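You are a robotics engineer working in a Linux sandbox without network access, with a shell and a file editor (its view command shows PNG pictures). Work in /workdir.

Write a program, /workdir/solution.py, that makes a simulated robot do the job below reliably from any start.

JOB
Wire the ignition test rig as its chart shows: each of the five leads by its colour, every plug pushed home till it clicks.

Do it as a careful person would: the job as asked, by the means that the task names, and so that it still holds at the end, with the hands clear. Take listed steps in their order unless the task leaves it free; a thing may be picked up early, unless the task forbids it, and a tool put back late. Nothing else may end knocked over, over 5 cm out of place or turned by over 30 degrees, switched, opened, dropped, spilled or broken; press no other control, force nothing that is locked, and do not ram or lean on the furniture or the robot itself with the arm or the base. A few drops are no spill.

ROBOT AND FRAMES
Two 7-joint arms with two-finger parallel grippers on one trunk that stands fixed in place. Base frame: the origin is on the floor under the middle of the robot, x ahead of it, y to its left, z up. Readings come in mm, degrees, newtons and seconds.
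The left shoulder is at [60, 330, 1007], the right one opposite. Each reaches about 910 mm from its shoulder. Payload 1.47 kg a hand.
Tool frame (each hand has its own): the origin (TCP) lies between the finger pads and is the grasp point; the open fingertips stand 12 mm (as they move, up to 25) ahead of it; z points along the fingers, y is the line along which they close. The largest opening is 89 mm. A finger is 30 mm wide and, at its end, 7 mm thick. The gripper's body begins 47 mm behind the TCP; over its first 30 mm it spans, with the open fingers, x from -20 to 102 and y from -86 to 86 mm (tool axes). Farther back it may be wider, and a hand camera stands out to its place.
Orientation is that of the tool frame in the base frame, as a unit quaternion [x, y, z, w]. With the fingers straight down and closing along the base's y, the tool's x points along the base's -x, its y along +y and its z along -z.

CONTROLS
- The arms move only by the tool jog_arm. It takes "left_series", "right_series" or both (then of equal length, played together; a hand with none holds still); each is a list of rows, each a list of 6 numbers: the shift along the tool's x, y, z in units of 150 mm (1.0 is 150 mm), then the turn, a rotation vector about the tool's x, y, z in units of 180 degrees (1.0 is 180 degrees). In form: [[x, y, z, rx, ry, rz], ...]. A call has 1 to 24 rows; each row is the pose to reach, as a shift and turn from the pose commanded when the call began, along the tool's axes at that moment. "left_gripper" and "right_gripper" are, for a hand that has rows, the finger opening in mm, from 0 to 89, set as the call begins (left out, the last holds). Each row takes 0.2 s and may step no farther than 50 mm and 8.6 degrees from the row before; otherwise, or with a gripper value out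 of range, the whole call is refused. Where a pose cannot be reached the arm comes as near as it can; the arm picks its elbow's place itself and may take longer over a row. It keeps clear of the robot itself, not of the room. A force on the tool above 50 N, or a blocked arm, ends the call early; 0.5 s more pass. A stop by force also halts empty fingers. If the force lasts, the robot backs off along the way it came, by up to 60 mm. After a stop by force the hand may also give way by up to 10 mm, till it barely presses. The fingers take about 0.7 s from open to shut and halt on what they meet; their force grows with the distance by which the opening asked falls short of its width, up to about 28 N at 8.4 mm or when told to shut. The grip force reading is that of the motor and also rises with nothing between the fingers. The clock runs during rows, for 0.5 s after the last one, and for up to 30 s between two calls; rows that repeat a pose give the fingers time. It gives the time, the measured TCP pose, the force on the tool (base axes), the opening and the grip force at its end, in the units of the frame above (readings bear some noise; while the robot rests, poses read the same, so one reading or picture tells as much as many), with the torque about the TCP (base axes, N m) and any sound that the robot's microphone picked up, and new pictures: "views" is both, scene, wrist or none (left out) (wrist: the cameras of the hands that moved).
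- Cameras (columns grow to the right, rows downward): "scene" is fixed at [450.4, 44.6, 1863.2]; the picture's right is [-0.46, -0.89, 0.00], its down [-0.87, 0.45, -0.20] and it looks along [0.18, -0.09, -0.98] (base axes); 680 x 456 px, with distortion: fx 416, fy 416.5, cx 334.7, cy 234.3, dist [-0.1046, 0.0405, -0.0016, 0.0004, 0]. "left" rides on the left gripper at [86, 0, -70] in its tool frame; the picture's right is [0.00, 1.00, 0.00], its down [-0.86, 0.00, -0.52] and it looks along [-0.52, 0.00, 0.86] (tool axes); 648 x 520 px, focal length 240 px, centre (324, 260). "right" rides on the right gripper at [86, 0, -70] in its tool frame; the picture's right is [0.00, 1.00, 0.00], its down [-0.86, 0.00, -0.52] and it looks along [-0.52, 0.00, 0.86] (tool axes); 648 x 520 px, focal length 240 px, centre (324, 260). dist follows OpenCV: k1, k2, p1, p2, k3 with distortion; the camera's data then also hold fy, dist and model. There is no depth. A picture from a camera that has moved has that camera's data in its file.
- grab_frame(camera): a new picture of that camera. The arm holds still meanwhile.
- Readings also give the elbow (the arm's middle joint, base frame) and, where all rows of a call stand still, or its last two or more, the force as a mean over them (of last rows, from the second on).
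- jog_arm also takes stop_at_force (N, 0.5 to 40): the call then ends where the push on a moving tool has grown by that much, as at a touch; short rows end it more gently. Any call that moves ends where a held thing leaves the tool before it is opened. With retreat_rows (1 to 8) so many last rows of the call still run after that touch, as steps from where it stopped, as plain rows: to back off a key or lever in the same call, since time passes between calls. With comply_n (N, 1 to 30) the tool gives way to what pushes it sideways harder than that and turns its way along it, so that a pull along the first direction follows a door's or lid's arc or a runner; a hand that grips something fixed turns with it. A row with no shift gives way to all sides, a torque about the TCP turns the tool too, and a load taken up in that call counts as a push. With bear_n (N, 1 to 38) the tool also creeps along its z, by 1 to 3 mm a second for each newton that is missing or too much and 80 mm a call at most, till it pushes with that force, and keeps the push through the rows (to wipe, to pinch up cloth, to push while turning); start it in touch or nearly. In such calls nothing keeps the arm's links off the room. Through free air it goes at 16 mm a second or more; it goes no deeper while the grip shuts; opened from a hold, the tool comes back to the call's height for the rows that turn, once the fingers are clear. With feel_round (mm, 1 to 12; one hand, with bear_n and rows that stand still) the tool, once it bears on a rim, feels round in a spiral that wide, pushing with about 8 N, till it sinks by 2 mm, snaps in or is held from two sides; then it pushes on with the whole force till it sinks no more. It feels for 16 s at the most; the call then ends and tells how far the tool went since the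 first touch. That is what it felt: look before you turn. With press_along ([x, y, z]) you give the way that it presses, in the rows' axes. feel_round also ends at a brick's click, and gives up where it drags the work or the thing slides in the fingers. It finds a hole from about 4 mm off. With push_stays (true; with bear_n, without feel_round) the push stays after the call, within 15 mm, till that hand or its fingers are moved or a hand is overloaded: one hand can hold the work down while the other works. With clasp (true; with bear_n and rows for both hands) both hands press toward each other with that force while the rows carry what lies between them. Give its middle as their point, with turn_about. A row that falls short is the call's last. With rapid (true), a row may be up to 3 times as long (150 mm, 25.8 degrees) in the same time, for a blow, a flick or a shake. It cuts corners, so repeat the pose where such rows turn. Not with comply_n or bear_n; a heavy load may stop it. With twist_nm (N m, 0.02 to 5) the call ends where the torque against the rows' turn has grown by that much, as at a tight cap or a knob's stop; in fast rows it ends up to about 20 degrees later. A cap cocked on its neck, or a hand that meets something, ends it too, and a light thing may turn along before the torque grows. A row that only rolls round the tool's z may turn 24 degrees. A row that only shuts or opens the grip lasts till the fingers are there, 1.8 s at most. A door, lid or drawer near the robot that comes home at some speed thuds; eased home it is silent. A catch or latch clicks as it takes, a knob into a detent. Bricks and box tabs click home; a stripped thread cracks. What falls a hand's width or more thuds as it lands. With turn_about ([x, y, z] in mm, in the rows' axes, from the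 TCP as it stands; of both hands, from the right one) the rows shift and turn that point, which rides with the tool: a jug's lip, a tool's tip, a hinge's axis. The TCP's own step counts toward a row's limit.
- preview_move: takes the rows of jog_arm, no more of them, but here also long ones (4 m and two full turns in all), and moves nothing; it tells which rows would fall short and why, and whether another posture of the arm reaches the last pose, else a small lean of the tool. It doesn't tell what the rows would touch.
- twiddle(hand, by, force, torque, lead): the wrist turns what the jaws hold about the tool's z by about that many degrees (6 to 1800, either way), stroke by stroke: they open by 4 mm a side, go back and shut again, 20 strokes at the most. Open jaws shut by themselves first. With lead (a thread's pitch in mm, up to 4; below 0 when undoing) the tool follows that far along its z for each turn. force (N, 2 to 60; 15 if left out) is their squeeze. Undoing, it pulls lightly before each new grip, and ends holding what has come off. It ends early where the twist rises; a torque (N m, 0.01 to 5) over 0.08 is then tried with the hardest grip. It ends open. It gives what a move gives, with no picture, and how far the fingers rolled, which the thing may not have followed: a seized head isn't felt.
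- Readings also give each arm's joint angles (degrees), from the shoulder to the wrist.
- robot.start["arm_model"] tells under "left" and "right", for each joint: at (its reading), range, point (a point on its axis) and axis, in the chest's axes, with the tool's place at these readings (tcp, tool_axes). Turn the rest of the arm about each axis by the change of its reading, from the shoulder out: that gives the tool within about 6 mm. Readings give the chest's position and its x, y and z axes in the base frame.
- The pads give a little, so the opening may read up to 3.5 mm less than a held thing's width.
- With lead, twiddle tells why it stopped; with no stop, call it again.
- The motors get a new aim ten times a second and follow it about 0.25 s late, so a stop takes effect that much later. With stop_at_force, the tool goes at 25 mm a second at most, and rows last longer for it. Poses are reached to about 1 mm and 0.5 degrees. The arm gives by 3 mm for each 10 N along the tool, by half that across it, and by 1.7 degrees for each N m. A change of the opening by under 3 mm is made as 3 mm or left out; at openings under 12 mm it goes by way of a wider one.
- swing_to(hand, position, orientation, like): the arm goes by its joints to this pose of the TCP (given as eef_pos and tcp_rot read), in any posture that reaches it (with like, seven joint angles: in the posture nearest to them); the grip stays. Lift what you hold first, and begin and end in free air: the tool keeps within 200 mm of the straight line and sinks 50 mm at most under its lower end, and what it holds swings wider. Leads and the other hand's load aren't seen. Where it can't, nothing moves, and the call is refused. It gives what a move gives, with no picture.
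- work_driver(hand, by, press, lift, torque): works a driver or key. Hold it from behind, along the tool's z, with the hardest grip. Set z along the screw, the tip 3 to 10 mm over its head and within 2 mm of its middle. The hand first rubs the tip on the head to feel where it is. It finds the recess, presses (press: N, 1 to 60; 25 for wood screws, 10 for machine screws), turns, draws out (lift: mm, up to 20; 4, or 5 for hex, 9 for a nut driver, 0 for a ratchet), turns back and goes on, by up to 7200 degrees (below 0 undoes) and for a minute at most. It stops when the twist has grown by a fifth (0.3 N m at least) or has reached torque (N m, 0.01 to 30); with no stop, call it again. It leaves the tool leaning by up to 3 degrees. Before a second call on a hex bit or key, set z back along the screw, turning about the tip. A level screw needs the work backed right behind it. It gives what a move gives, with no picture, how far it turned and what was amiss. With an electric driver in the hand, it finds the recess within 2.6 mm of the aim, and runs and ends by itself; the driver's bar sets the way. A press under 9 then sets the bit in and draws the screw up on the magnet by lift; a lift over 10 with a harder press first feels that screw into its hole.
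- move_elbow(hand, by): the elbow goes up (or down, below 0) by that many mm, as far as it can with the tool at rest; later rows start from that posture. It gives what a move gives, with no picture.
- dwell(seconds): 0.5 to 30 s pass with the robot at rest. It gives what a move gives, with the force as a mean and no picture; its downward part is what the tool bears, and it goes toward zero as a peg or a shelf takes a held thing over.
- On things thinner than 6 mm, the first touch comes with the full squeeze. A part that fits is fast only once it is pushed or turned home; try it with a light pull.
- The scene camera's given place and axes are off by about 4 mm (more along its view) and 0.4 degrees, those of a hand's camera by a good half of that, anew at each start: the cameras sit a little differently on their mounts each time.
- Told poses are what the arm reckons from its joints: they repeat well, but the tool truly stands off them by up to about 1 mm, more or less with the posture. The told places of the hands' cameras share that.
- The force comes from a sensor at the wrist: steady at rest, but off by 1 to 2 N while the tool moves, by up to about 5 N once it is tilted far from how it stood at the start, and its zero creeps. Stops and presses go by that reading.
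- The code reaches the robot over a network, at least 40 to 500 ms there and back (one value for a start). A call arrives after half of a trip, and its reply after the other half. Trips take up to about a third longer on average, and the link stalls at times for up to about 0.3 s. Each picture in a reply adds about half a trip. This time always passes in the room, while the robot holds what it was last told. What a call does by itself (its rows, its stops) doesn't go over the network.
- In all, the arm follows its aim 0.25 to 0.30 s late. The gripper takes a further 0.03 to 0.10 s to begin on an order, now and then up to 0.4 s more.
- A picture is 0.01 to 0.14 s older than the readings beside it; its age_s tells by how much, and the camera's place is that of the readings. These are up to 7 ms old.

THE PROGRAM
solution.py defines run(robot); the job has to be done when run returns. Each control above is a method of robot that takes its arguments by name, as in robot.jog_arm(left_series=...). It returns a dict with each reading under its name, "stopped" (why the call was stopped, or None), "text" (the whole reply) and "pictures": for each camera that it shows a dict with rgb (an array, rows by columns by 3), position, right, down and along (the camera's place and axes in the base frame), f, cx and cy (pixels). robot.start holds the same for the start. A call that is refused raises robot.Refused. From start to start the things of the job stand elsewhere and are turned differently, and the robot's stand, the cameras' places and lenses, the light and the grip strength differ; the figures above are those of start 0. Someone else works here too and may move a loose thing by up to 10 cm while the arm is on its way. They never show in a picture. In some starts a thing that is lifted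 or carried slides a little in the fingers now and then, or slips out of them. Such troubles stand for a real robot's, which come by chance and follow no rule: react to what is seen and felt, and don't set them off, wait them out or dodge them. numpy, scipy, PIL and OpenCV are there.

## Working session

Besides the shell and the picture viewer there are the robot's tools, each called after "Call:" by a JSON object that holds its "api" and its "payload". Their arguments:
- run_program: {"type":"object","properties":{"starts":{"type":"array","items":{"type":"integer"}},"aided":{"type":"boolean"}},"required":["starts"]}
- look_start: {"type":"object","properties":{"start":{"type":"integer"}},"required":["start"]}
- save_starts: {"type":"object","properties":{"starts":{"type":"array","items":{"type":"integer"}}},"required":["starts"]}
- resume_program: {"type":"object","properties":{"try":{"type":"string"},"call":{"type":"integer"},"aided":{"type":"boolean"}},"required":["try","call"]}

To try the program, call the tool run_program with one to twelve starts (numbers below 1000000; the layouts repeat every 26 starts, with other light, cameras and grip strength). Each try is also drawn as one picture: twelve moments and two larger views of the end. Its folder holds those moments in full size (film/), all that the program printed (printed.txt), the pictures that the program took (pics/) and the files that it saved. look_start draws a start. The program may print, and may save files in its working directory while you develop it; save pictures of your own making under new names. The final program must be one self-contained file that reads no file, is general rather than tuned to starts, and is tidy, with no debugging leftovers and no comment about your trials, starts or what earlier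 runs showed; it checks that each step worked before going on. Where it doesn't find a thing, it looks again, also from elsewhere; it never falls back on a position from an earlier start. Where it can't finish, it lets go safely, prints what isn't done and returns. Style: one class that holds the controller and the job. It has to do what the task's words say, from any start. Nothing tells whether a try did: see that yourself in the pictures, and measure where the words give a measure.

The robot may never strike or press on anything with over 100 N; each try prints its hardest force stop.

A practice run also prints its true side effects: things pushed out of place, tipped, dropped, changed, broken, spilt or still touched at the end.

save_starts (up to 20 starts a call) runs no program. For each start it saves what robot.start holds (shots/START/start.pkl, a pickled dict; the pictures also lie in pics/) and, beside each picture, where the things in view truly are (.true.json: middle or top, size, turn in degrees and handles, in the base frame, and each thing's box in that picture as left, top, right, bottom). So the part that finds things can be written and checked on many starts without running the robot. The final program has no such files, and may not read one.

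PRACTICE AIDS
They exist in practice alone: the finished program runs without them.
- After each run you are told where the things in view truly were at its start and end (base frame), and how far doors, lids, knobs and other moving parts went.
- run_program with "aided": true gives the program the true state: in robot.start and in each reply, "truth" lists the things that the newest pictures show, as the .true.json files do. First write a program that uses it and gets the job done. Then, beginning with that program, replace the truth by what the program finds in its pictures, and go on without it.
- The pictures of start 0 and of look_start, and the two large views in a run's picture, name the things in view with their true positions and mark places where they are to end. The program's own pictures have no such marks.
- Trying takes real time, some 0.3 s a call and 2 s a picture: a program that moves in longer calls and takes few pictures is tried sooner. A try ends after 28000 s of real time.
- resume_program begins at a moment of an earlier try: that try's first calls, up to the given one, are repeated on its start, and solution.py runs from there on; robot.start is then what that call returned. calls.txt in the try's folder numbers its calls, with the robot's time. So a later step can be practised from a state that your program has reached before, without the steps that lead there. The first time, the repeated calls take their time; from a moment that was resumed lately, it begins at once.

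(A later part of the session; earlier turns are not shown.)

```bash
cd /workdir && cat src/a_head.py src/z_dev.py
```

```text
"""Wire the ignition test rig as its chart shows.

Lengths are in mm, angles in degrees, forces in newtons. Once the rig is found, all places are
in its frame: x is 0 at the socket face and grows into the rig, y is 0 at the middle of the
socket row and grows to the left, z is 0 on the bench. A pose is (x, y, z, yaw, pitch, roll).
"""
from collections import Counter
from itertools import combinations, product
from types import SimpleNamespace

import cv2
import numpy as np
from scipy import ndimage, optimize
from scipy.spatial.transform import Rotation

# The robot.
SIDES = {"left": 1, "right": -1}
SHOULDER = np.array([60.0, 330.0, 1007.0])
ARM_SPAN, WRIST_BACK, WRIST_OFFSET = 648.8, 247.0, 76.0
WRIST_MIDDLE, WRIST_SWING = 148.0, 170.0
ELBOW_OUT = [-63.0, 54.0, 105.0, 117.0, -52.0, 88.0, -122.0]
POSTURE_DRIFT = 24.0
FINGER_TIP = 25.2
FINGER_HALF_WIDTH, FINGER_THICKNESS = 15.0, 7.5
# A finger and its links, from the tip upward: (how far out from the pad, tool z).
FINGER_OUTLINE = [(7.5, 25.2), (10.5, 13), (14.5, 13), (15.5, -10), (17.5, -20), (39.5, -35),
                  (48.5, -45), (53.5, -47)]
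HAND_BODY = np.array([[-20, -50, -50], [102, 50, -50]], float)
# A hand's camera in the tool: its place, and its picture's right, down and line of sight.
CAMERA_PLACE = np.array([86.0, 0.0, -70.5])
CAMERA_AXES = np.array([[0, 1, 0], [-0.856, 0, -0.517], [-0.517, 0, 0.856]])

# The rig: its sockets from left to right, and boxes (lowest and highest corner) round its parts.
SOCKET_Y = np.array([307.0, 215.0, 142.0, 102.0, 62.0, -16.0, -80.0, -171.0, -263.0, -307.0])
SOCKET_Z = 36.9
RIG_BOXES = np.array([[[-9, -347, 0], [150, 359, 4]],
                      [[0, -331, 0], [55, 344, 68]],
                      [[50, -347, 0], [320, 359, 135]]], float)
# The bench top in front of the rig and beside it (lowest and highest x and y).
BENCH = np.array([[-268.0, -470.0], [120.0, 480.0]])

# A plug, along its axis from the middle of the barrel toward the pin.
PLUG_RADIUS = 6.5
BARREL_END, PIN_TIP, SLEEVE_END = 15.0, 29.0, -25.0
PUSH = 23.0
# How much longer a lead is, from plug to plug, than its sockets lie apart.
LEAD_SLACK = 223.0
# The barrel's upper front edge and the sleeve's end as a camera sees them: (along, above).
PLUG_MARKS = np.array([[14.5, 6.1], [-26.4, 0.0]])

# Places to grip a plug at: (how far along it, cost). From the first two it can be pushed home.
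GRIPS = [(-6.0, 0.0), (-13.0, 1.5), (4.0, 6.0), (13.0, 6.0), (21.0, 6.5), (-21.0, 6.5)]
USUAL_HOLD, REAR_HOLD = (np.array([along, 0.0, FINGER_TIP - PLUG_RADIUS]) for along, _ in GRIPS[:2])
# Ways to stand over a lying plug: (lean about its axis, finger opening, cost).
STANCES = [(0, 24, 0.0), (0, 19, 0.7), (5, 19, 1.5), (-5, 19, 1.5), (10, 19, 3.0), (-10, 19, 3.0),
           (14, 18, 7.0), (-14, 18, 7.0)]
CARRY_X, CARRY_Z = -115.0, 76.0
# Poses of the left hand from which the bench is searched; the right hand mirrors them.
STATIONS = [(-150, 190, 240, 5, 0, 0), (-190, 260, 200, 5, 0, 0), (-110, 130, 200, 5, 0, 0)]

# The leads' hues against the bench, as log(red / green) and log(yellow / blue).
HUES = {"red": (1.05, 0.42), "yellow": (0.02, 0.8), "green": (-0.72, 0.02), "blue": (-0.5, -1.0)}
COLOURS = [*HUES, "black"]
# How much red, green and blue the chart's inks take from its paper.
INKS = {"red": (0.1, 0.8, 0.8), "yellow": (0.0, 0.1, 0.75), "green": (0.75, 0.3, 0.7),
        "blue": (0.75, 0.55, 0.05), "black": (0.8, 0.8, 0.8)}


# ---- development harness ----
import functools, traceback, time, pickle
np.set_printoptions(precision=1, suppress=True, linewidth=200)
_LOG = None
_N = [0, 0]
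def _log(*a):
    _LOG.write('  ' * _N[1] + ' '.join(str(x) for x in a) + '\n'); _LOG.flush()
def _f(v):
    if isinstance(v, SimpleNamespace):
        if hasattr(v, 'quality'): return f"{v.colour}({v.middle[0]:.0f},{v.middle[1]:.0f},{v.yaw:.0f} q{v.quality:.2f} c{np.round(clutter(v,-6)).astype(int).tolist()})"
        return '{' + ' '.join(f'{k}={_f(x)}' for k, x in vars(v).items() if k not in ('rgb', 'top')) + '}'
    if isinstance(v, (list, tuple)): return '[' + ' '.join(map(_f, v)) + ']'
    if isinstance(v, float): return f'{v:.1f}'
    return str(v)
class _Robot:
    def __init__(s, r): s.r = r; s.start = r.start; s.Refused = r.Refused; s.w = None
    def __getattr__(s, name):
        fn = getattr(s.r, name)
        def call(**k):
            _N[0] += 1
            try: r = fn(**k)
            except s.r.Refused as e: _log(f'#{_N[0]} Error refused', name, str(e)[:200]); raise
            if name == 'grab_frame': _log(f'#{_N[0]} pic', k['camera']); return r
            hands = [h for h in SIDES if h + '_series' in k or k.get('hand') == h]
            opts = {a: b for a, b in k.items() if 'series' not in a and a not in ('like', 'orientation', 'position')}
            ex = [l[:170] for l in r['text'].split('\n') if not any(w in l for w in ('eef_pos', 'tcp_rot', 'joint angles', 'joints allow', 'elbow:', 'chest', 'clock', 'opening:', 'grip_force', 'wrist_force', 'torque:', 'mean force', 'as much as was asked'))]
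            old = s.w.readings; s.w.readings = {**old, **r}
            txt = ' | '.join(f"{h[0]} {s.w.pose(h)} F{r[h+'_wrist_force']} o{r[h+'_opening']}" for h in hands)
            s.w.readings = old
            _log(f'#{_N[0]} t{r["clock"]:.0f}', txt, ' '.join(f'{a[-7:]}={b}' for a, b in opts.items()), ex or '')
            return r
        return call
def _wrap(name):
    fn = getattr(RigWirer, name)
    @functools.wraps(fn)
    def g(self, *a, **k):
        _log('>', name, _f(a)); _N[1] += 1
        try: r = fn(self, *a, **k)
        finally: _N[1] -= 1
        _log('<', name, _f(r), *( ['array([' + ', '.join(f'{v:.2f}' for v in np.r_[np.zeros(7), self.mount['left'], np.zeros(3), self.mount['right']]) + '])', self.origin, self.rig_yaw] if name == 'calibrate' else []))
        if name == 'survey': _log('= seated', sorted(self.seated), 'J', *[np.round(self.readings[h + '_joint angles']).astype(int) for h in SIDES])
        return r
    setattr(RigWirer, name, g)
for _n in ('find_rig calibrate read_chart survey hover pick_up put_down push_home carry_out close_on push_on deliver take_seated check_seats replug seat_gaps spread_elbow feel_bench slacken draw_out').split():
    if hasattr(RigWirer, _n): _wrap(_n)
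def _trace(name):
    fn = globals()[name]
    def g(*a):
        r = fn(*a)
        if name != 'gap_at' or r < 99: _log('~', name, _f(a[1:] if name == 'gap_at' else a[3:]), _f(r))
        return r
    globals()[name] = g
for _n in ('held_tilt', 'held_middle'): _trace(_n)
def run(robot):
    global _LOG
    _LOG = open('log.txt', 'w'); r = _Robot(robot); w = RigWirer(r); r.w = w
    try: w.do_job()
    except Exception: _log(traceback.format_exc()); print(traceback.format_exc()[-600:])
    print('seated', len(w.seated))
```

```bash
cd /workdir && cat src/c_job.py
```

```text
class RigWirer:
    """Finds the rig, reads its chart and plugs in the leads, one plug at a time."""

    def __init__(self, robot):
        self.robot = robot
        self.readings = dict(robot.start)
        self.heard = Counter()
        self.rig_yaw = 0.0
        self.origin = {hand: np.zeros(3) for hand in SIDES}
        self.mount = {hand: np.zeros(6) for hand in SIDES}
        self.wrist_yaw = {hand: 0.0 for hand in SIDES}
        self.postures = {}
        self.chart = ()
        self.seated = set()
        self.tops = []
        self.setbacks = []
        self.misses = Counter()
        self.troubles = Counter()
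        self.relaid = Counter()

    # Moving and looking.

    def rig_axes(self):
        return Rotation.from_euler("z", self.rig_yaw, degrees=True).as_matrix()

    def pose(self, hand):
        place = (self.readings[f"{hand}_eef_pos"] - self.origin[hand]) @ self.rig_axes()
        axes = self.rig_axes().T @ Rotation.from_quat(self.readings[f"{hand}_tcp_rot"]).as_matrix()
        yaw, roll, dip = Rotation.from_matrix(axes @ turned(0).T).as_euler("ZXY", degrees=True)
        return np.array([*place, self.wrist_yaw[hand] + wrap(yaw - self.wrist_yaw[hand]), -dip, roll])

    def force(self, hand):
        return self.readings[f"{hand}_wrist_force"] @ self.rig_axes()

    def note(self, reply):
        self.readings.update(reply)
        self.heard.update(sound for line in reply["text"].splitlines() if "heard" in line
                          for sound in ("snap", "pop") if sound in line)

    def move(self, paths, grip=None, step=45.0, **options):
        """Lead hands along their paths, and tell whether they got to the end."""
        while True:
            paths = {hand: in_steps(self.pose(hand), path, step) for hand, path in paths.items()}
            count = min(max(map(len, paths.values())), 21)
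            goals, call = {}, dict(options)
            for hand, poses in paths.items():
                rows = (poses[:count] + [poses[:count][-1]] * 24)[:count + 2]
                call[f"{hand}_series"] = [as_row(self.pose(hand), pose) for pose in rows]
                if grip is not None:
                    call[f"{hand}_gripper"] = float(grip)
                goals[hand] = rows[-1]
            try:
                reply = self.robot.jog_arm(**call)
            except self.robot.Refused:
                return False
            self.note(reply)
            self.wrist_yaw.update({hand: goal[3] for hand, goal in goals.items()})
            if reply["stopped"] or any(np.abs(self.pose(hand) - goal).max() > 5 for hand, goal in goals.items()):
                return False
            paths = {hand: poses[count:] for hand, poses in paths.items() if poses[count:]}
            if not paths:
                return True

    def shift(self, hand, by, **options):
        return self.move({hand: [self.pose(hand) + np.pad(by, (0, 3))]}, **options)

    def set_grip(self, hand, opening):
        self.move({hand: [self.pose(hand)]}, grip=opening)

    def tool_view(self, hand):
        """A new picture of that hand's camera, placed in the tool's frame."""
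        self.note(self.robot.grab_frame(camera=hand))
        picture = self.readings["pictures"][hand]
        view = SimpleNamespace(hand=hand, rgb=np.ascontiguousarray(picture["rgb"], np.uint8), f=picture["f"],
                               centre=np.array([picture["cx"], picture["cy"]]) - 0.5,
                               position=CAMERA_PLACE, axes=CAMERA_AXES)
        return remounted(view, self.mount[hand])

    def view(self, hand):
        """A new picture of that hand's camera, placed in the rig's frame."""
        view = self.tool_view(hand)
        pose = self.pose(hand)
        view.position, view.axes = placed(view.position, pose), view.axes @ turned(*pose[3:]).T
        return view

    def travel(self, paths, grip):
        """Lead empty hands along their paths; if one is held back, open wide to shed any lead and go on."""
        if self.move(paths, grip):
            return True
        self.move({hand: [self.pose(hand)] for hand in paths}, 89)
        return self.move({hand: path[-1:] for hand, path in paths.items()}, grip)

    def look_from(self, pose):
        """Both hands' views, from that pose and its mirror image."""
        self.move(mirrored(pose), grip=89)
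        return [self.view(hand) for hand in SIDES]

    def from_shoulder(self, hand, place):
        return self.origin[hand] + self.rig_axes() @ place - SHOULDER * (1, SIDES[hand], 1)

    def spare_reach(self, hand, pose):
        """How much farther than that pose the arm could stretch."""
        axis = self.rig_axes() @ turned(*pose[3:])[:, 2]
        wrist = self.from_shoulder(hand, pose[:3]) - WRIST_BACK * axis
        along = wrist @ axis
        return ARM_SPAN - np.hypot(along, np.linalg.norm(wrist - along * axis) - WRIST_OFFSET)

    def wrist_turn(self, hand, place, yaw):
        """The yaw nearest to that one which this wrist can take, counted the way round that it turns."""
        x, y, _ = self.from_shoulder(hand, place)
        middle = np.degrees(np.arctan2(y, x)) - self.rig_yaw + WRIST_MIDDLE * SIDES[hand]
        return middle + np.clip(wrap(yaw - middle), -WRIST_SWING, WRIST_SWING)

    def parked(self, hand):
        place = (np.array([400.0, 420.0 * SIDES[hand], 1000.0]) - self.origin[hand]) @ self.rig_axes()
        return np.array([*place, 10.0 * SIDES[hand], 0.0, 0.0])

    def approach(self, hand, path, grip):
        """Lead one hand along a path while the other makes room."""
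        return self.travel({other: path if other == hand else [self.parked(other)] for other in SIDES}, grip)

    def spread_elbow(self, hand):
        """Bring an arm into the posture that leaves its wrist the most room to turn."""
        for y in (260.0, 360.0):
            try:
                self.note(self.robot.swing_to(hand=hand, position=[440.0, SIDES[hand] * y, 1030.0],
                                              orientation=[0.0, 1.0, 0.0, 0.0], like=ELBOW_OUT))
            except self.robot.Refused:
                continue
            self.wrist_yaw[hand] = 0.0
            return

    def take_station(self, pose):
        """Bring both hands to that pose and its mirror image, and mend a posture that has drifted."""
        self.travel(mirrored(pose), 24)
        for hand in SIDES:
            angles = np.array(self.readings[f"{hand}_joint angles"])
            if np.abs(angles - self.postures.setdefault((hand, pose), angles)).max() > POSTURE_DRIFT:
                self.spread_elbow(hand)
                self.travel({hand: mirrored(pose)[hand]}, 24)

    # Finding the rig and reading its chart.

    def find_rig(self):
        for pose in ((480, 170, 930, 0, 25, 0), (440, 250, 970, 0, 30, 0), (500, 130, 900, 0, 20, 0),
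                     (400, 170, 930, 0, 30, 0)):
            count, *row = max(match_socket_row(view, find_dots(view.rgb)) for view in self.look_from(pose))
            if count > 6:
                self.origin = {hand: np.array(row[:3]) - (0, 0, SOCKET_Z) for hand in SIDES}
                self.rig_yaw = row[3]
                return True
        return False

    def feel_bench(self, hand):
        """How far above its supposed place that hand feels the bench, at a spot free of leads."""
        spots = bench_spots()
        costs = 200 * crowding(self.tops, None, spots)
        costs += [distance(spot, (-170, 190 * SIDES[hand])) / 30 for spot in spots]
        pose = np.array([*spots[costs.argmin(), :2], FINGER_TIP, 0, 0, 0])
        self.approach(hand, [advanced(pose, -110), advanced(pose, -20)], 24)
        self.move({hand: [advanced(pose, 20)]}, step=2, stop_at_force=2.5)
        height = self.pose(hand)[2] - FINGER_TIP
        self.move({hand: [advanced(pose, -130)]})
        return height

    def calibrate(self):
        """Fit the rig's place and the cameras' seats to the feel of the bench and close views of the sockets."""
        self.map_bench(STATIONS[0])
        heights = {hand: self.feel_bench(hand) for hand in SIDES}
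        views = []
        for pose in ((-150, 170, 190, 0, 20, 0), (-75, 215, 100, 8, 22, 0), (-120, 150, 115, 40, 0, 0),
                     (-100, 230, 105, 85, 0, 0), (-130, 190, 130, 5, 0, 0)):
            views += self.look_from(pose)
        dots = [np.vstack([find_dots(view.rgb), (-99, -99)]) for view in views]
        spread = np.array([20, 20, 20, 2] + 2 * [0.6, 0.6, 0.6, 1.5, 1.5, 2, 0.25, 0.25, 0.25])

        def of_hand(fit, hand):
            return fit[4:13] if hand == "left" else fit[13:]

        def expected(fit, view):
            own = of_hand(fit, view.hand)
            sockets = fit[:3] + own[:3] + (0, 0, SOCKET_Z) + SOCKET_Y[:, None] * heading(fit[3] + 90)
            return project(remounted(view, own[3:]), sockets)

        def misfit(fit, pairs):
            errors = [(expected(fit, view)[sockets] - pixels).ravel() / 0.3 for view, sockets, pixels in pairs]
            felt = [(fit[2] + of_hand(fit, hand)[2] - height) / 0.15 for hand, height in heights.items()]
            return np.concatenate([*errors, felt, fit / spread])

        fit = np.zeros(len(spread))
        for tolerance in (9, 5, 2.5, 1.5):
            pairs = []
            for view, found in zip(views, dots):
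                apart = np.linalg.norm(expected(fit, view)[:, None] - found, axis=2)
                sockets = np.flatnonzero(apart.min(axis=1) < tolerance)
                pairs.append((view, sockets, found[apart[sockets].argmin(axis=1)]))
            fit = optimize.least_squares(misfit, fit, loss="soft_l1", args=(pairs,)).x
        if any(sum(len(sockets) for view, sockets, _ in pairs if view.hand == hand) < 10 for hand in SIDES):
            return False
        for hand in SIDES:
            self.origin[hand] = self.origin[hand] + self.rig_axes() @ (fit[:3] + of_hand(fit, hand)[:3])
            self.mount[hand] = of_hand(fit, hand)[3:]
        self.rig_yaw += fit[3]
        return True

    def read_chart(self):
        votes = Counter()
        for pose in ((-80, 130, 360, 0, 55, 0), (-120, 160, 340, 0, 60, 0), (-60, 130, 330, 0, 62, 0)):
            for view in self.look_from(pose):
                votes += read_terminals(view.rgb)
            for colours, count in votes.most_common(1):
                if count >= 6 and count > 0.7 * sum(votes.values()):
                    self.chart = colours
                    return True
        return False

    # Finding the loose plugs.

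    def obstacles(self, *sockets):
        return np.array([*RIG_BOXES, *map(seated_box, self.seated.union(sockets))])

    def map_area(self, hand, area, cell, boxes):
        """What that hand's camera shows of an area, apart from what its fingers and those boxes hide."""
        top = top_view(self.view(hand), area, cell)
        for box in boxes:
            hide(top, corners(box))
        for side in SIDES.values():
            finger = finger_points(self.readings[f"{hand}_opening"], side)
            hide(top, placed(finger[finger[:, 2] > -21], self.pose(hand)))
        separate_colours(top)
        return top

    def map_bench(self, pose):
        self.take_station(pose)
        self.tops = [self.map_area(hand, np.clip(BENCH, (-np.inf, low), (np.inf, high)), 1.25, self.obstacles())
                     for hand, low, high in (("left", -90, np.inf), ("right", -np.inf, 90))]

    def sockets(self, colour, seated=False):
        return [socket for socket, name in enumerate(self.chart)
                if name == colour and (socket in self.seated) == seated]

    def lead_length(self, colour):
        return np.ptp(SOCKET_Y[[name == colour for name in self.chart]]) + LEAD_SLACK

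    def note_setback(self, plug, hand, grasp, cost):
        """Remember a try at a plug, so that the next one there is made in another way."""
        costs = {other: cost + (other == hand) * (1 if grasp else 7) for other in SIDES}
        self.setbacks.append(SimpleNamespace(colour=plug.colour, middle=plug.middle, costs=costs,
                                             grip=grasp and grasp.held[0]))

    def setbacks_at(self, plug):
        return [setback for setback in self.setbacks
                if setback.colour == plug.colour and distance(setback.middle, plug.middle) < 25]

    def survey(self, pose):
        """The loose plugs that the two cameras see from that pose."""
        self.map_bench(pose)
        plugs = []
        for colour in COLOURS:
            found = []
            for plug in sorted((plug for top in self.tops for plug in find_lying_plugs(top, colour)),
                               key=lambda plug: 0.06 * len(self.setbacks_at(plug)) - plug.quality):
                if all(distance(plug.middle, other.middle) > 14 for other in found):
                    found.append(plug)
            found = found[:len(self.sockets(colour))]
            for plug in found:
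                plug.partner = next((other for other in found if other is not plug), None)
            plugs += found
        return plugs

    # Choosing the next step.

    def grasp(self, hand, plug, grip, boxes, spare):
        """The best stance for that hand to take a lying plug at that place along it, or None."""
        yaw = self.wrist_turn(hand, plug.middle, plug.yaw)
        for lean, opening, cost in STANCES:
            lowest = (opening / 2 + FINGER_THICKNESS) * abs(np.sin(np.radians(lean)))
            held = np.array([grip, 0.0, FINGER_TIP - (PLUG_RADIUS - lowest) / np.cos(np.radians(lean))])
            pose = holding(held, plug.middle, yaw, lean)
            reach = self.spare_reach(hand, pose)
            if reach > 6 * spare and room(placed(hand_points(opening), pose), boxes) > spare:
                cost += (yaw / 130) ** 2 + 0.4 * abs(wrap(yaw - plug.yaw)) + 2 * ramp(reach, 35, 10)
                return SimpleNamespace(hand=hand, pose=pose, held=held, opening=opening, cost=cost)
        return None

    def best_grasp(self, hand, plug, boxes, spare):
        """The grasp that best keeps clear of other leads and of what went wrong before, or None."""
        grasps = []
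        for grip, cost in GRIPS:
            grasp = self.grasp(hand, plug, grip, boxes, spare)
            if grasp:
                first, grasp.between, second = clutter(plug, grip)
                grasp.beside = max(first, second)
                grasp.cost += cost + 14 * ramp(grasp.between, 12, 40)
                grasp.cost += sum(2.5 * ramp(part, 10, 40) + part / 50 for part in (first, second))
                grasp.cost += sum(setback.costs[hand] + 5 * (setback.grip == grip) for setback in self.setbacks_at(plug))
                grasps.append(grasp)
        return min(grasps, key=lambda grasp: grasp.cost, default=None)

    def hardship(self, plug, boxes, hands=tuple(SIDES)):
        """What it costs to take a plug with the best of those hands."""
        grasps = [self.grasp(hand, plug, USUAL_HOLD[0], boxes, 2.5) for hand in hands]
        return min([grasp.cost for grasp in grasps if grasp] + [25.0])
< truncated lines 306-436 >
...nd grip it; gives where its middle is in the tool, or None.

        The fingers stop short of the bench where a lead lies there, or to press the plug flat.
        """
        hand = grasp.hand
        short = (flatten or grasp.beside > 12) and grasp.pose[5] == 0
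        descent = [advanced(grasp.pose, depth) for depth in (range(-7, -3) if short else range(-4, 4))]
        for _ in range(2 * self.move({hand: [advanced(grasp.pose, -60), advanced(grasp.pose, -20)]}, grasp.opening)):
            touched = not self.move({hand: descent}, step=4, stop_at_force=2.5)
            if self.pose(hand)[2] < grasp.pose[2] + 5.5:
                self.move({hand: [advanced(self.pose(hand), -0.4 * touched)]})
                self.set_grip(hand, 0)
                if abs(self.readings[f"{hand}_opening"] - 2 * PLUG_RADIUS) > 1.2:
                    break
                if flatten and short:
                    self.move({hand: [advanced(self.pose(hand), 12)]}, step=1, stop_at_force=20)
                gap = self.pose(hand)[2] - grasp.pose[2]
                return grasp.held + (0, 0, 0.4 if touched and gap < 2.4 else gap)
        self.let_go(hand, grasp.opening)
        return None

    def pick_up(self, hand, plug, flatten):
        """Take a lying plug; gives where its middle is in the tool, or None."""
        plug, grasp = self.hover(hand, plug)
        covered = bool(grasp) and grasp.between > 25 and not self.setbacks_at(plug)
        held = self.close_on(grasp, flatten) if grasp and not covered else None
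        if held is None:
            self.note_setback(plug, hand, grasp, 8 if covered else 1)
        return held

    def lift_path(self, hand):
        """A way up that first draws the pin out from under any lead across it."""
        start = advanced(self.pose(hand), -3)
        back = advanced(start, -6) - np.pad(22 * heading(start[3]), (0, 3))
        low = back if room(placed(hand_points(2 * PLUG_RADIUS + 4), back), self.obstacles()) > 1 else start
        return [start, low, advanced(low, low[2] - CARRY_Z - USUAL_HOLD[2])]

    # Bringing a plug home.

    def slacken(self, hand):
        """Give way to a lead that pulls the hand aside, keeping off the rig."""
        pull = np.linalg.norm(self.force(hand)[:2])
        if pull > 1.2:
            goal = self.pose(hand) + np.pad(35 * self.force(hand)[:2] / pull, (0, 4))
            goal[0] = min(goal[0], -80)
            self.move({hand: [goal]}, step=10, stop_at_force=float(min(pull + 5, PUSH)))

    def let_go(self, hand, opening=22):
        """Open, rise clear and open wide, giving way to any lead that is caught on the fingers."""
        for _ in range(5):
            self.set_grip(hand, opening)
            pose = self.pose(hand)
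            above = advanced(pose, min(pose[2] - 115, 0))
            if pose[0] > -35 and abs(pose[3]) < 10:
                pose[0] -= 3
                above[0] = min(above[0], pose[0])
            if self.move({hand: [pose, above]}, step=25, stop_at_force=4):
                self.set_grip(hand, 89)
                if np.linalg.norm(self.force(hand)) < 4:
                    return
                self.set_grip(hand, opening)
            self.slacken(hand)

    def has_plug(self, hand):
        return self.readings[f"{hand}_opening"] > PLUG_RADIUS

    def carry(self, hand, path):
        """Lead a held plug along a path; where its lead holds it back, give way instead."""
        if self.has_plug(hand) and not self.move({hand: path}, step=25, stop_at_force=6):
            self.slacken(hand)
            return False
        return self.has_plug(hand)

    def put_down(self, hand, held, spot):
        pose = holding(held, spot.middle, spot.yaw)
        if not self.carry(hand, [advanced(pose, PLUG_RADIUS - CARRY_Z), advanced(pose, -8)]):
            pose = self.pose(hand)
            pose[2:] = held[2] + PLUG_RADIUS, pose[3], 0, 0
        if self.has_plug(hand):
            self.move({hand: [advanced(pose, depth) for depth in range(-6, 4)]}, step=5, stop_at_force=3)

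    def press(self, hand, tip, rock=0.0):
        """Push a held plug firmly toward the rig, rocking it about its tip by so many degrees."""
        start = self.pose(hand)
        path = [holding(tip, placed(tip, start) + (step * (0.7 if rock else 1.5), 0, 0), start[3], start[5],
                        start[4] + rock * np.sin(step * np.pi / 4)) for step in range(1, 22 if not rock else 43)]
        borne = np.linalg.norm(self.force(hand))
        self.move({hand: path}, stop_at_force=float(np.clip(PUSH - borne, 12, PUSH)))

    def push_home(self, hand, colour, held, socket, roll):
        """Push the held plug into a socket, and tell whether it clicked."""
        tip, tilt, touch = held, 0.0, None
        clicks = self.heard["snap"]

        def at(depth):
            return holding(tip, np.array([depth, SOCKET_Y[socket], SOCKET_Z]), 0, roll, -tilt)

        def depth():
            return placed(tip, self.pose(hand))[0]

        def clicked():
            return self.heard["snap"] > clicks

        for attempt in range(3):
            view = self.tool_view(hand)
            marks = sight_held_plug(view, colour, held)
            seen, sure = held_tilt(view, marks, held)
            seen *= (sure and abs(seen) > 2.5, sure, not sure)[attempt]
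            tip = held_middle(view, marks, held, seen, touch) + PIN_TIP * plug_axes(seen)[0]
            for tilt in np.linspace(seen, 0, 9):
                home = at(PIN_TIP - BARREL_END)
                if self.spare_reach(hand, home) > 10 and room(placed(hand_points(13), home), RIG_BOXES) > 1:
                    break
            if abs(seen - tilt) > 5:
                continue
            if not (self.carry(hand, [at(-8)]) and self.carry(hand, [at(-6)])):
                break
            self.move({hand: [at(10)]}, step=1.5, stop_at_force=6)
            on_face = depth() < 3.5 and not clicked()
            if on_face and attempt == 0:
                touch = self.pose(hand)
            else:
                if on_face:
                    self.move({hand: [self.pose(hand)]}, bear_n=10, feel_round=5,
                              press_along=plug_axes(tilt)[0].tolist())
                if self.has_plug(hand):
                    self.press(hand, tip)
                if self.has_plug(hand) and not clicked() and depth() > 3.5:
                    self.press(hand, tip, rock=3.5)
                if clicked():
                    return True
            self.shift(hand, (-depth() - 9, 0, 0), step=4)
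            if not self.has_plug(hand):
                break
        return False

    def deliver(self, hand, colour, held, socket, path):
        """Carry a held plug along a path and on into its socket, or else lay it down again."""
        roll = self.roll_for(hand, socket) if REAR_HOLD[0] <= held[0] <= USUAL_HOLD[0] else None
        front = np.array([CARRY_X, SOCKET_Y[socket], CARRY_Z])
        near = self.pose(hand) if path[-1][2] < 2 * CARRY_Z else holding(held, front, 0)
        if roll is not None:
            path = path + [holding(held, place, 0, roll)
                           for place in (front, seat(socket) + (-36, 0, 6), seat(socket) - (24, 0, 0))]
        if not self.carry(hand, path):
            self.troubles[colour] += 8 * self.has_plug(hand)
        elif roll is not None and self.push_home(hand, colour, held, socket, roll):
            self.seated.add(socket)
            self.troubles[colour] = 0
        elif roll is not None:
            self.misses[hand, socket] += 1
            self.carry(hand, [holding(held, front, 0, roll)])
        if socket not in self.seated and self.has_plug(hand):
            self.put_down(hand, held, self.clear_spot(hand, colour, socket, near))
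        self.let_go(hand)

    def carry_out(self, plan):
        hand = plan.hand
        self.troubles[plan.plug.colour] += 2
        held = self.pick_up(hand, plan.plug, any(self.misses[other, plan.socket] for other in SIDES))
        if held is None:
            return
        path = self.lift_path(hand)
        if plan.path:
            path += [np.array([min(path[-1][0], CARRY_X), path[-1][1], 200, 0, 0, 0]), *plan.path]
        self.deliver(hand, plan.plug.colour, held, plan.socket, path)

    # Plugs that are in their sockets.

    def take_seated(self, socket):
        """Close the nearer hand where that socket's plug should be; gives the hand, or None if it can't."""
        hand = max(SIDES, key=lambda hand: self.spare_reach(hand, holding(REAR_HOLD, seat(socket), 0)))
        pose = holding(REAR_HOLD, seat(socket), 0, self.roll_for(hand, socket) or 0)
        if self.approach(hand, [advanced(pose, -110), advanced(pose, -30)], 22):
            self.move({hand: [pose]}, step=5, stop_at_force=4)
            if self.pose(hand)[2] < pose[2] + 4:
                self.set_grip(hand, 0)
                return hand
        self.let_go(hand)
        return None

    def seat_gaps(self):
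        """How far short of home each socket's plug is seen to be; endless where none is seen."""
        sights = []
        for pose in ((-50, 240, 170, 5, 0, 0), (-50, 110, 170, 5, 0, 0)):
            self.travel(mirrored(pose), 89)
            for hand, side in SIDES.items():
                area = np.array([[-110, side * pose[1] - 170], [90, side * pose[1] + 170]])
                top = self.map_area(hand, area, 1.0, [])
                sights.append([gap_at(top, colour, socket) for socket, colour in enumerate(self.chart)])
        gaps = np.ma.masked_invalid(sights).mean(axis=0).filled(np.inf)
        return gaps - min(np.median(gaps), -1.0)

    def check_seats(self):
        """Push on every plug that is not both known and seen to be home, and replug any that stays out."""
        pushed = set()
        for _ in range(3):
            gaps = dict(enumerate(self.seat_gaps()))
            stuck = [socket for socket in pushed & self.seated if 4.5 < gaps[socket] < np.inf]
            doubtful = [socket for socket, gap in gaps.items()
                        if socket not in pushed and (gap > 1.5 if socket in self.seated else gap < np.inf)]
            if not stuck and not doubtful:
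                return
            for socket in stuck:
                self.replug(socket)
            for socket in doubtful:
                self.push_on(socket, gaps[socket])
            pushed.update(doubtful)

    def push_on(self, socket, gap):
        """Feel for the plug in a socket and push it home; it is seen to be short by about that gap."""
        hand = self.take_seated(socket)
        if hand is None:
            return
        self.seated.discard(socket)
        if self.has_plug(hand):
            clicks = self.heard["snap"]
            tip = REAR_HOLD + (PIN_TIP - min(gap, 14)) * plug_axes(0)[0]
            self.press(hand, tip)
            if self.heard["snap"] == clicks and 4.5 < gap < np.inf:
                self.press(hand, tip, rock=3.5)
            self.seated.add(socket)
        self.let_go(hand)

    def replug(self, socket):
        """Pull a plug and plug it in again; on the way, a loose far end is lifted off the other leads
        and laid on a clear spot."""
        colour = self.chart[socket]
        loose = bool(self.sockets(colour))
        hand = self.take_seated(socket)
        if hand is None:
            return
        if self.has_plug(hand) and not self.shift(hand, (-30, 0, 0), step=3, stop_at_force=25):
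            self.let_go(hand)
            return
        self.seated.remove(socket)
        front = holding(REAR_HOLD, np.array([CARRY_X, SOCKET_Y[socket], CARRY_Z]), 0)
        path = [front, *self.hoist(hand, colour, socket).path] if loose else [front]
        self.deliver(hand, colour, REAR_HOLD, socket, path)

    def draw_out(self, colour):
        """Pinch a lead where it lies free, lift it off the others and lay it along the bench's front edge."""
        grasps = []
        for stretch, hand in product([part for top in self.tops for part in find_stretches(top, colour)], SIDES):
            grasp = self.grasp(hand, stretch, 0.0, self.obstacles(), 2.5)
            if grasp:
                grasp.cost += sum(clutter(stretch, 0.0)) / 12 + 6 * len(self.setbacks_at(stretch))
                grasps.append((grasp, stretch))
        if not grasps:
            return
        grasp, stretch = min(grasps, key=lambda pair: pair[0].cost)
        hand, side, front = grasp.hand, SIDES[grasp.hand], BENCH[0, 0] + 60
        self.note_setback(stretch, hand, grasp, 0)
        if self.approach(hand, [advanced(grasp.pose, -120), advanced(grasp.pose, -20)], grasp.opening):
            self.move({hand: [advanced(grasp.pose, 3)]}, step=2, stop_at_force=2.5)
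            self.set_grip(hand, 0)
            path = [advanced(grasp.pose, -80), np.array([front, 0, self.lead_length(colour), 0, 60, 0]),
                    np.array([front, 300 * side, 60, 0, 0, 0])]
            if not self.move({hand: path}, step=25, stop_at_force=8):
                self.slacken(hand)
                pose = self.pose(hand)
                self.move({hand: [np.array([*pose[:2], 60, pose[3], 0, 0])]}, step=25, stop_at_force=4)
        self.let_go(hand)

    def lay_anew(self, colour):
        """Get a lead out from under the others, by its seated plug or else by the lead itself."""
        self.relaid[colour] += 1
        self.troubles[colour] = 0
        seated = self.sockets(colour, seated=True)
        if seated:
            self.replug(seated[0])
        else:
            self.draw_out(colour)

    # The job.

    def wire(self):
        idle, pops = 0, 0
        for _ in range(70):
            if len(self.seated) == len(self.chart) or self.heard["pop"] > pops or idle == len(STATIONS):
                self.check_seats()
                pops = self.heard["pop"]
                if len(self.seated) == len(self.chart):
                    return
            plan = self.next_plan(self.survey(STATIONS[idle % len(STATIONS)]))
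            idle = 0 if plan else idle + 1
            if plan and plan.hand:
                self.carry_out(plan)
            elif plan:
                self.lay_anew(plan.plug.colour)
            elif idle > len(STATIONS):
                self.lay_anew(min(filter(self.sockets, COLOURS), key=self.relaid.__getitem__))
                idle = 0

    def do_job(self):
        for hand in SIDES:
            self.spread_elbow(hand)
        if not (self.find_rig() and self.calibrate()):
            print("Not done: the rig's sockets were not found, so no lead is plugged in.")
        elif not self.read_chart():
            print("Not done: the chart could not be read, so no lead is plugged in.")
        else:
            self.wire()
            for socket, colour in enumerate(self.chart):
                if socket not in self.seated:
                    print(f"Not done: no {colour} plug is home in socket {socket + 1} from the left.")
        self.move({hand: [self.parked(hand)] for hand in SIDES})


def run(robot):
    RigWirer(robot).do_job()
```

Call:
{"api": "run_program", "payload": {"starts": [126,127,128,129,130,131]}}

```text
start 126: the program ran to its end; ended at 1101 s after 379 calls; force stops 0; side effects: none; picture: runs/022_start126/film.png
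truly, at the start (base frame, mm): black lead middle [605.0, 73.0, 744.0]; black plug middle [552.0, 337.0, 746.0], turned -7.0 degrees; black plug middle [684.0, -187.0, 747.0], turned 5.0 degrees; blue lead middle [655.0, -78.0, 743.0]; blue plug middle [638.0, 161.0, 747.0], turned -166.0 degrees; blue plug middle [668.0, -320.0, 746.0], turned -179.0 degrees; red lead middle [603.0, 130.0, 742.0]; red plug middle [622.0, 354.0, 746.0], turned -5.0 degrees; red plug middle [584.0, -95.0, 746.0], turned 175.0 degrees; green lead middle [659.0, -174.0, 743.0]; green plug middle [683.0, 51.0, 746.0], turned -5.0 degrees; green plug middle [637.0, -399.0, 746.0], turned 178.0 degrees; yellow lead middle [655.0, 81.0, 743.0]; yellow plug middle [642.0, 275.0, 746.0], turned 1.0 degrees; yellow plug middle [655.0, -112.0, 747.0], turned -30.0 degrees
truly, at the end (base frame, mm): black lead middle [599.0, -108.0, 758.0]; black plug middle [712.0, 75.0, 777.0], turned 91.0 degrees; black plug middle [712.0, -250.0, 777.0], turned 100.0 degrees; blue lead middle [600.0, -11.0, 757.0]; blue plug middle [712.0, 115.0, 777.0], turned -90.0 degrees; blue plug middle [712.0, -158.0, 777.0], turned 90.0 degrees; red lead middle [602.0, -177.0, 758.0]; red plug middle [712.0, -67.0, 777.0], turned 92.0 degrees; red plug middle [712.0, -294.0, 777.0], turned 123.0 degrees; green lead middle [638.0, 85.0, 754.0]; green plug middle [712.0, 228.0, 777.0], turned -91.0 degrees; green plug middle [712.0, -3.0, 777.0], turned -90.0 degrees; yellow lead middle [613.0, 235.0, 757.0]; yellow plug middle [712.0, 320.0, 777.0], turned 126.0 degrees; yellow plug middle [712.0, 155.0, 777.0], turned -95.0 degrees
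seated 10

start 127: the program ran to its end; ended at 1013 s after 412 calls; force stops 0; side effects: none; picture: runs/022_start127/film.png
truly, at the start (base frame, mm): black lead middle [488.0, -33.0, 745.0]; black plug middle [437.0, 232.0, 746.0], turned 176.0 degrees; black plug middle [544.0, -297.0, 746.0], turned -178.0 degrees; blue lead middle [493.0, -135.0, 742.0]; blue plug middle [485.0, 113.0, 746.0], turned 2.0 degrees; blue plug middle [500.0, -384.0, 746.0], turned -179.0 degrees; red lead middle [527.0, 101.0, 742.0]; red plug middle [512.0, 322.0, 746.0], turned 7.0 degrees; red plug middle [548.0, -119.0, 746.0], turned 180.0 degrees; green lead middle [606.0, -102.0, 742.0]; green plug middle [586.0, 125.0, 746.0], turned 5.0 degrees; green plug middle [625.0, -329.0, 746.0], turned -175.0 degrees; yellow lead middle [602.0, 114.0, 743.0]; yellow plug middle [579.0, 307.0, 746.0], turned 7.0 degrees; yellow plug middle [625.0, -79.0, 746.0], turned -173.0 degrees
truly, at the end (base frame, mm): black lead middle [542.0, -88.0, 757.0]; black plug middle [662.0, 75.0, 777.0], turned 90.0 degrees; black plug middle [662.0, -250.0, 777.0], turned -90.0 degrees; blue lead middle [547.0, -20.0, 756.0]; blue plug middle [662.0, 115.0, 777.0], turned -113.0 degrees; blue plug middle [662.0, -158.0, 777.0], turned -93.0 degrees; red lead middle [562.0, -161.0, 754.0]; red plug middle [662.0, -67.0, 777.0], turned 90.0 degrees; red plug middle [662.0, -294.0, 777.0], turned -117.0 degrees; green lead middle [573.0, 73.0, 760.0]; green plug middle [661.0, 228.0, 777.0], turned 129.0 degrees; green plug middle [662.0, -3.0, 777.0], turned -88.0 degrees; yellow lead middle [563.0, 234.0, 759.0]; yellow plug middle [662.0, 320.0, 777.0],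 turned 119.0 degrees; yellow plug middle [662.0, 155.0, 777.0], turned -90.0 degrees; orange shop t-shirt middle [708.0, -616.0, 784.0], its own corners (two of the hem, then the upper outer ends) [[700.0, -523.0, 743.0], [726.0, -627.0, 742.0], [579.0, -536.0, 752.0], [767.0, -548.0, 741.0]], the middle of its top edge [676.0, -727.0, 745.0], 12% lying open
seated 10

start 128: the program ran to its end; ended at 766 s after 321 calls; force stops 0; side effects: none; picture: runs/022_start128/film.png
truly, at the start (base frame, mm): black lead middle [507.0, -82.0, 742.0]; black plug middle [454.0, 187.0, 746.0], turned 11.0 degrees; black plug middle [557.0, -352.0, 746.0], turned -169.0 degrees; blue lead middle [481.0, -255.0, 742.0]; blue plug middle [469.0, -7.0, 746.0], turned 2.0 degrees; blue plug middle [491.0, -503.0, 746.0], turned -178.0 degrees; red lead middle [586.0, 80.0, 742.0]; red plug middle [616.0, 303.0, 746.0], turned -9.0 degrees; red plug middle [554.0, -143.0, 746.0], turned 165.0 degrees; green lead middle [579.0, -267.0, 744.0]; green plug middle [541.0, -43.0, 747.0], turned -173.0 degrees; green plug middle [595.0, -494.0, 746.0], turned -174.0 degrees; yellow lead middle [599.0, -66.0, 744.0]; yellow plug middle [557.0, 124.0, 746.0], turned -169.0 degrees; yellow plug middle [637.0, -257.0, 746.0], turned -168.0 degrees
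truly, at the end (base frame, mm): black lead middle [540.0, -187.0, 753.0]; black plug middle [662.0, -25.0, 777.0], turned 91.0 degrees; black plug middle [662.0, -350.0, 777.0], turned 98.0 degrees; blue lead middle [546.0, -121.0, 756.0]; blue plug middle [662.0, 15.0, 777.0], turned 101.0 degrees; blue plug middle [662.0, -258.0, 777.0], turned -91.0 degrees; red lead middle [553.0, -279.0, 757.0]; red plug middle [662.0, -167.0, 776.0], turned 93.0 degrees; red plug middle [662.0, -394.0, 777.0], turned -106.0 degrees; green lead middle [571.0, -25.0, 757.0]; green plug middle [662.0, 128.0, 777.0], turned -92.0 degrees; green plug middle [662.0, -103.0, 777.0], turned -93.0 degrees; yellow lead middle [563.0, 136.0, 758.0]; yellow plug middle [662.0, 220.0, 777.0], turned 90.0 degrees; yellow plug middle [662.0, 55.0, 777.0], turned -91.0 degrees
seated 10

start 129: the program ran to its end; ended at 519 s after 237 calls; force stops 0; side effects: none; picture: runs/022_start129/film.png
truly, at the start (base frame, mm): black lead middle [449.0, 50.0, 742.0]; black plug middle [444.0, 325.0, 746.0], turned 1.0 degrees; black plug middle [452.0, -224.0, 746.0], turned -179.0 degrees; blue lead middle [500.0, -111.0, 742.0]; blue plug middle [483.0, 136.0, 746.0], turned 4.0 degrees; blue plug middle [516.0, -359.0, 746.0], turned -176.0 degrees; red lead middle [542.0, 211.0, 742.0]; red plug middle [546.0, 437.0, 746.0], turned -2.0 degrees; red plug middle [535.0, -14.0, 746.0], turned 178.0 degrees; green lead middle [603.0, 15.0, 742.0]; green plug middle [586.0, 242.0, 746.0], turned 4.0 degrees; green plug middle [618.0, -212.0, 746.0], turned -176.0 degrees; yellow lead middle [617.0, 184.0, 743.0]; yellow plug middle [600.0, 377.0, 746.0], turned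 5.0 degrees; yellow plug middle [634.0, -10.0, 746.0], turned -175.0 degrees
truly, at the end (base frame, mm): black lead middle [539.0, -40.0, 756.0]; black plug middle [662.0, 125.0, 777.0], turned 105.0 degrees; black plug middle [662.0, -200.0, 777.0], turned 129.0 degrees; blue lead middle [546.0, 30.0, 756.0]; blue plug middle [662.0, 165.0, 777.0], turned 140.0 degrees; blue plug middle [662.0, -108.0, 777.0], turned -93.0 degrees; red lead middle [553.0, -127.0, 756.0]; red plug middle [662.0, -17.0, 777.0], turned 92.0 degrees; red plug middle [662.0, -244.0, 777.0], turned -112.0 degrees; green lead middle [569.0, 147.0, 757.0]; green plug middle [662.0, 278.0, 777.0], turned -107.0 degrees; green plug middle [662.0, 47.0, 777.0], turned -91.0 degrees; yellow lead middle [563.0, 284.0, 758.0]; yellow plug middle [662.0, 370.0, 777.0], turned 145.0 degrees; yellow plug middle [662.0, 205.0, 777.0], turned -91.0 degrees; orange shop t-shirt middle [708.0, -567.0, 784.0], its own corners (two of the hem, then the upper outer ends) [[700.0, -473.0, 743.0], [726.0, -577.0, 742.0], [579.0, -486.0, 752.0], [767.0, -498.0, 741.0]], the middle of its top edge [676.0, -677.0, 745.0], 12% lying open
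seated 10

start 130: the program ran to its end; ended at 819 s after 284 calls; force stops 0; side effects: none; picture: runs/022_start130/film.png
truly, at the start (base frame, mm): black lead middle [558.0, 85.0, 742.0]; black plug middle [546.0, 359.0, 746.0], turned 2.0 degrees; black plug middle [568.0, -189.0, 746.0], turned -178.0 degrees; blue lead middle [679.0, -78.0, 742.0]; blue plug middle [689.0, 170.0, 746.0], turned -3.0 degrees; blue plug middle [667.0, -326.0, 746.0], turned 177.0 degrees; red lead middle [612.0, 133.0, 742.0]; red plug middle [611.0, 359.0, 746.0], turned 0.0 degrees; red plug middle [611.0, -92.0, 746.0], turned 180.0 degrees; green lead middle [634.0, -244.0, 743.0]; green plug middle [709.0, -34.0, 746.0], turned 74.0 degrees; green plug middle [610.0, -467.0, 746.0], turned 176.0 degrees; yellow lead middle [643.0, 2.0, 743.0]; yellow plug middle [641.0, 195.0, 746.0], turned -7.0 degrees; yellow plug middle [669.0, -190.0, 746.0], turned -175.0 degrees
truly, at the end (base frame, mm): black lead middle [590.0, -134.0, 755.0]; black plug middle [712.0, 25.0, 777.0], turned 91.0 degrees; black plug middle [712.0, -300.0, 777.0], turned -151.0 degrees; blue lead middle [601.0, -75.0, 753.0]; blue plug middle [712.0, 65.0, 777.0], turned -91.0 degrees; blue plug middle [712.0, -208.0, 777.0], turned 92.0 degrees; red lead middle [603.0, -228.0, 758.0]; red plug middle [712.0, -117.0, 777.0], turned 90.0 degrees; red plug middle [712.0, -344.0, 777.0], turned -92.0 degrees; green lead middle [610.0, 79.0, 759.0]; green plug middle [712.0, 178.0, 777.0], turned 98.0 degrees; green plug middle [712.0, -53.0, 777.0], turned 100.0 degrees; yellow lead middle [613.0, 185.0, 757.0]; yellow plug middle [712.0, 270.0, 777.0], turned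 119.0 degrees; yellow plug middle [712.0, 105.0, 777.0], turned -93.0 degrees
seated 10

start 131: the program ran to its end; ended at 707 s after 284 calls; force stops 0; side effects: none; picture: runs/022_start131/film.png
truly, at the start (base frame, mm): black lead middle [553.0, 32.0, 742.0]; black plug middle [606.0, 301.0, 746.0], turned -12.0 degrees; black plug middle [496.0, -235.0, 746.0], turned 166.0 degrees; blue lead middle [578.0, -38.0, 744.0]; blue plug middle [613.0, 206.0, 747.0], turned 4.0 degrees; blue plug middle [540.0, -283.0, 746.0], turned 171.0 degrees; red lead middle [608.0, 201.0, 743.0]; red plug middle [623.0, 425.0, 746.0], turned -2.0 degrees; red plug middle [585.0, -23.0, 746.0], turned 168.0 degrees; green lead middle [608.0, -104.0, 742.0]; green plug middle [616.0, 123.0, 746.0], turned -2.0 degrees; green plug middle [598.0, -331.0, 746.0], turned 177.0 degrees; yellow lead middle [674.0, 101.0, 743.0]; yellow plug middle [654.0, 295.0, 746.0], turned 6.0 degrees; yellow plug middle [693.0, -92.0, 746.0], turned -174.0 degrees
truly, at the end (base frame, mm): black lead middle [590.0, -42.0, 753.0]; black plug middle [712.0, 125.0, 777.0], turned 92.0 degrees; black plug middle [712.0, -200.0, 777.0], turned -98.0 degrees; blue lead middle [629.0, 48.0, 768.0]; blue plug middle [712.0, 165.0, 777.0], turned -90.0 degrees; blue plug middle [712.0, -108.0, 777.0], turned 88.0 degrees; red lead middle [616.0, -156.0, 760.0]; red plug middle [712.0, -17.0, 777.0], turned 91.0 degrees; green lead middle [602.0, 160.0, 757.0]; green plug middle [712.0, 278.0, 777.0], turned -131.0 degrees; green plug middle [712.0, 47.0, 777.0], turned -109.0 degrees; yellow lead middle [663.0, 248.0, 756.0]; yellow plug middle [712.0, 370.0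, 777.0], turned 101.0 degrees; yellow plug middle [712.0, 205.0, 777.0], turned -89.0 degrees; orange shop t-shirt middle [758.0, -567.0, 784.0], its own corners (two of the hem, then the upper outer ends) [[750.0, -473.0, 743.0], [776.0, -577.0, 742.0], [629.0, -486.0, 752.0], [817.0, -498.0, 741.0]], the middle of its top edge [726.0, -677.0, 745.0], 12% lying open
seated 10
```

```bash
cd /workdir && python3 summ.py '022_*' -b
```

```text
== 022_start126 t 1101 | seated 10
  #33 blue(-85,145,105 q0.78 c[34, 0, 0]) l>3 H:q0.86 G13 c[1, 141]  o11.5 NOGRIP
  #63 green(-76,-176,-102 q0.83 c[0, 12, 128]) r>5 H:q0.87 G21 c[0, 16] z22.6 DOWN
  #97 black(-138,325,70 q0.73 c[0, 3, 0]) l>4 HOIST H:q0.84 G-13 c[15, 0] z19.1 t4.0X OK +El
  #120 black(-201,371,84 q0.78 c[0, 10, 0]) l>8 H:q0.84 z19.1 DOWN
  #190 red(-139,70,84 q0.79 c[199, 16, 0]) l>6 H:q0.87 c[36, 260]
  #212 CHECK_SEATS [] [-0.5 0.5 inf inf -1. -0.5 inf inf 1. 0.5]
  #255 CHECK_SEATS [] [ 0. 0.5 -0.5 inf 0. -0.2 inf inf 0.5 0.5]
  #282 blue(-111,169,80 q0.60 c[78, 70, 72]) l>3 H:q0.65 G21 c[0, 84]  o0.0 NOGRIP
  #294 blue(-111,167,80 q0.62 c[75, 65, 67]) l>3 H:q0.73 G21 c[0, 39]  o0.0 NOGRIP
  #306 blue(-112,166,81 q0.61 c[72, 85, 77]) l>3 H:q0.73 G21 c[0, 27]  o0.0 NOGRIP
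  #318 blue(-80,-322,-82 q0.75 c[0, 24, 59]) r>7 HOIST H:q0.78 G13 z19.1 DOWN +Er
  #372 CHECK_SEATS [] [-0.4 0.6 -0.4 -0.4 0.1 -0.1 0.6 -0.6 0.6 0.1]
== 022_start127 t 1013 | seated 10
  #51 yellow(-64,3,-60 q0.86 c[70, 7, 0]) r>2 H:q0.89 G4 c[8, 96] z22.4 DOWN SHORT#61 slack
  #66 yellow(-88,142,-26 q0.85 c[11, 0, 0]) l>2 H:q0.89 c[0, 24] NOGRIP
  #77 yellow(-87,142,-27 q0.86 c[4, 0, 0]) l>2 H:q0.89 G-13 z24.2 t0.5 LOST MISS
  #97 yellow(-33,139,-4 q0.61 c[0, 0, 0]) l>2 H:q0.56 z19.2 slack DOWN slack
  #169 black(-235,192,95 q0.81 c[0, 0, 0]) l>4 H:q0.85 z19.1 t0.2 OK +El
  #207 red(-142,68,80 q0.82 c[0, 0, 35]) l>6 H:q0.88 c[0, 30] z22.7 slack DOWN slack
  #224 REPLUG [0] TAKE[0] POP t-0.1 t0.2 feel OK
  #247 CHECK_SEATS [] [0. 0.5 inf inf 0.5 0. inf inf 1. 0.5]
  #273 red(-93,-3,52 q0.85 c[28, 0, 4]) r>6 H:q0.87 c[16, 73] z22.4 slack DOWN
  #343 CHECK_SEATS [] [ 0. 0.5 -0.5 0. 0.5 0. inf 0. 0.5 0.5]
  #350 red(-242,-78,14 q0.84 c[0, 0, 0]) r>6 H:q0.77 z19.1 t-13.2 t-13.4 t-13.2 feel MISS DOWN
  #376 red(-229,-158,93 q0.84 c[0, 0, 0]) l>6 H:q0.83 z22.6 t-13.8 t-15.1 feel OK slack
  #405 CHECK_SEATS [] [0.5 0.8 0.2 0.5 1. 0.2 0.5 0.2 0.5 0.5]
== 022_start128 t 766 | seated 10
  #52 yellow(-98,-6,-66 q0.87 c[131, 31, 0]) r>2 H:q0.88 G21 z23.3 DOWN
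  #85 green(-128,39,106 q0.82 c[32, 0, 0]) l>1 H:q0.88 z19.1 t-3.4 t-3.4 feel OK
  #110 green(-124,-163,-77 q0.84 c[25, 67, 0]) r>5 H:q0.88 G21 c[11, 77] z23.5 DOWN
  #163 red(-130,68,77 q0.82 c[0, 0, 0]) l>6 H:q0.88 z19.1 slack DOWN slack
  #180 black(-119,-264,-81 q0.68 c[24, 0, 0]) r>8 H:q0.81 z21.8 t-1.1 OK +El +Er
  #273 CHECK_SEATS [] [ 0. 0.8 -0.2 -0.2 0. 0.2 inf 0. 1.5 0.5]
  #280 red(-176,31,65 q0.83 c[55, 35, 0]) l>6 H:q0.86 G13 c[10, 128] z23.1 DOWN
  #314 CHECK_SEATS [] [ 0.5 0.8 -0.2 -0.2 0.5 0. 0. -0.2 0.5 0. ]
== 022_start129 t 519 | seated 10
  #87 yellow(-92,8,-61 q0.86 c[17, 16, 0]) r>2 H:q0.89 G13 c[11, 73] z23.3 DOWN
  #157 blue(-194,68,93 q0.83 c[0, 0, 0]) l>3 H:q0.88 z19.1 t-0.3 OK +El
  #230 CHECK_SEATS [] [-0.5 0.2 -0.8 -0.5 0.5 0.2 1. 0.2 0.5 0. ]
== 022_start130 t 819 | seated 10
  #33 green(-115,-427,-93 q0.76 c[0, 0, 0]) r>5 HOIST H:q0.86 z19.1 t0.9 OK
  #54 blue(-36,204,87 q0.80 c[0, 0, 0]) l>3 H:q0.88 L-10 z22. t1.1 OK +Er
  #93 yellow(-84,230,83 q0.86 c[0, 0, 0]) l>0 HOIST H:q0.89 z19.1 t0.6 OK
  #131 green(-195,-318,-74 q0.81 c[0, 0, 0]) r>1 H:q0.85 z19.1 DOWN
  #202 red(-131,-51,-73 q0.80 c[0, 7, 50]) r>9 H:q0.83 G13 c[7, 128] z23. DOWN
  #253 CHECK_SEATS [] [-0.4 -0.1 -0.4 -0.6 0.6 -0.1 inf 0.1 1.1 1.1]
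  #277 CHECK_SEATS [] [ 0.1 -0.1 -0.6 -0.4 -0.4 -0.1 0.1 0.1 1.1 0.6]
== 022_start131 t 707 | seated 10
  #109 red(-103,361,86 q0.81 c[0, 0, 0]) l>6 HOIST H:q0.87 z19.1 t-0.1 OK +El
  #132 red(-227,120,64 q0.79 c[7, 0, 0]) r>9 H:q0.86 G-13 z19.1 t-1.1 OK
  #151 green(-108,57,89 q0.80 c[0, 1, 0]) l>1 H:q0.75 G21 z19.1 DOWN
  < survey []
  #225 green(-131,-158,-82 q0.46 c[0, 4, 65]) r>5 H:q0.60 G-21 c[26, 75]
  #253 CHECK_SEATS [] [ 0.5 0.2 -0.5 -0.2 0. inf 0.5 -0.8 0.5 0. ]
  #260 green(-200,-55,-55 q0.86 c[0, 22, 7]) l>5 H:q0.86 G-13 z19.1 t-1.5 OK
  #277 CHECK_SEATS [] [ 0.5 0.2 -0.5 -0.5 0. -0.2 0. -0.5 1. 0.5]
```

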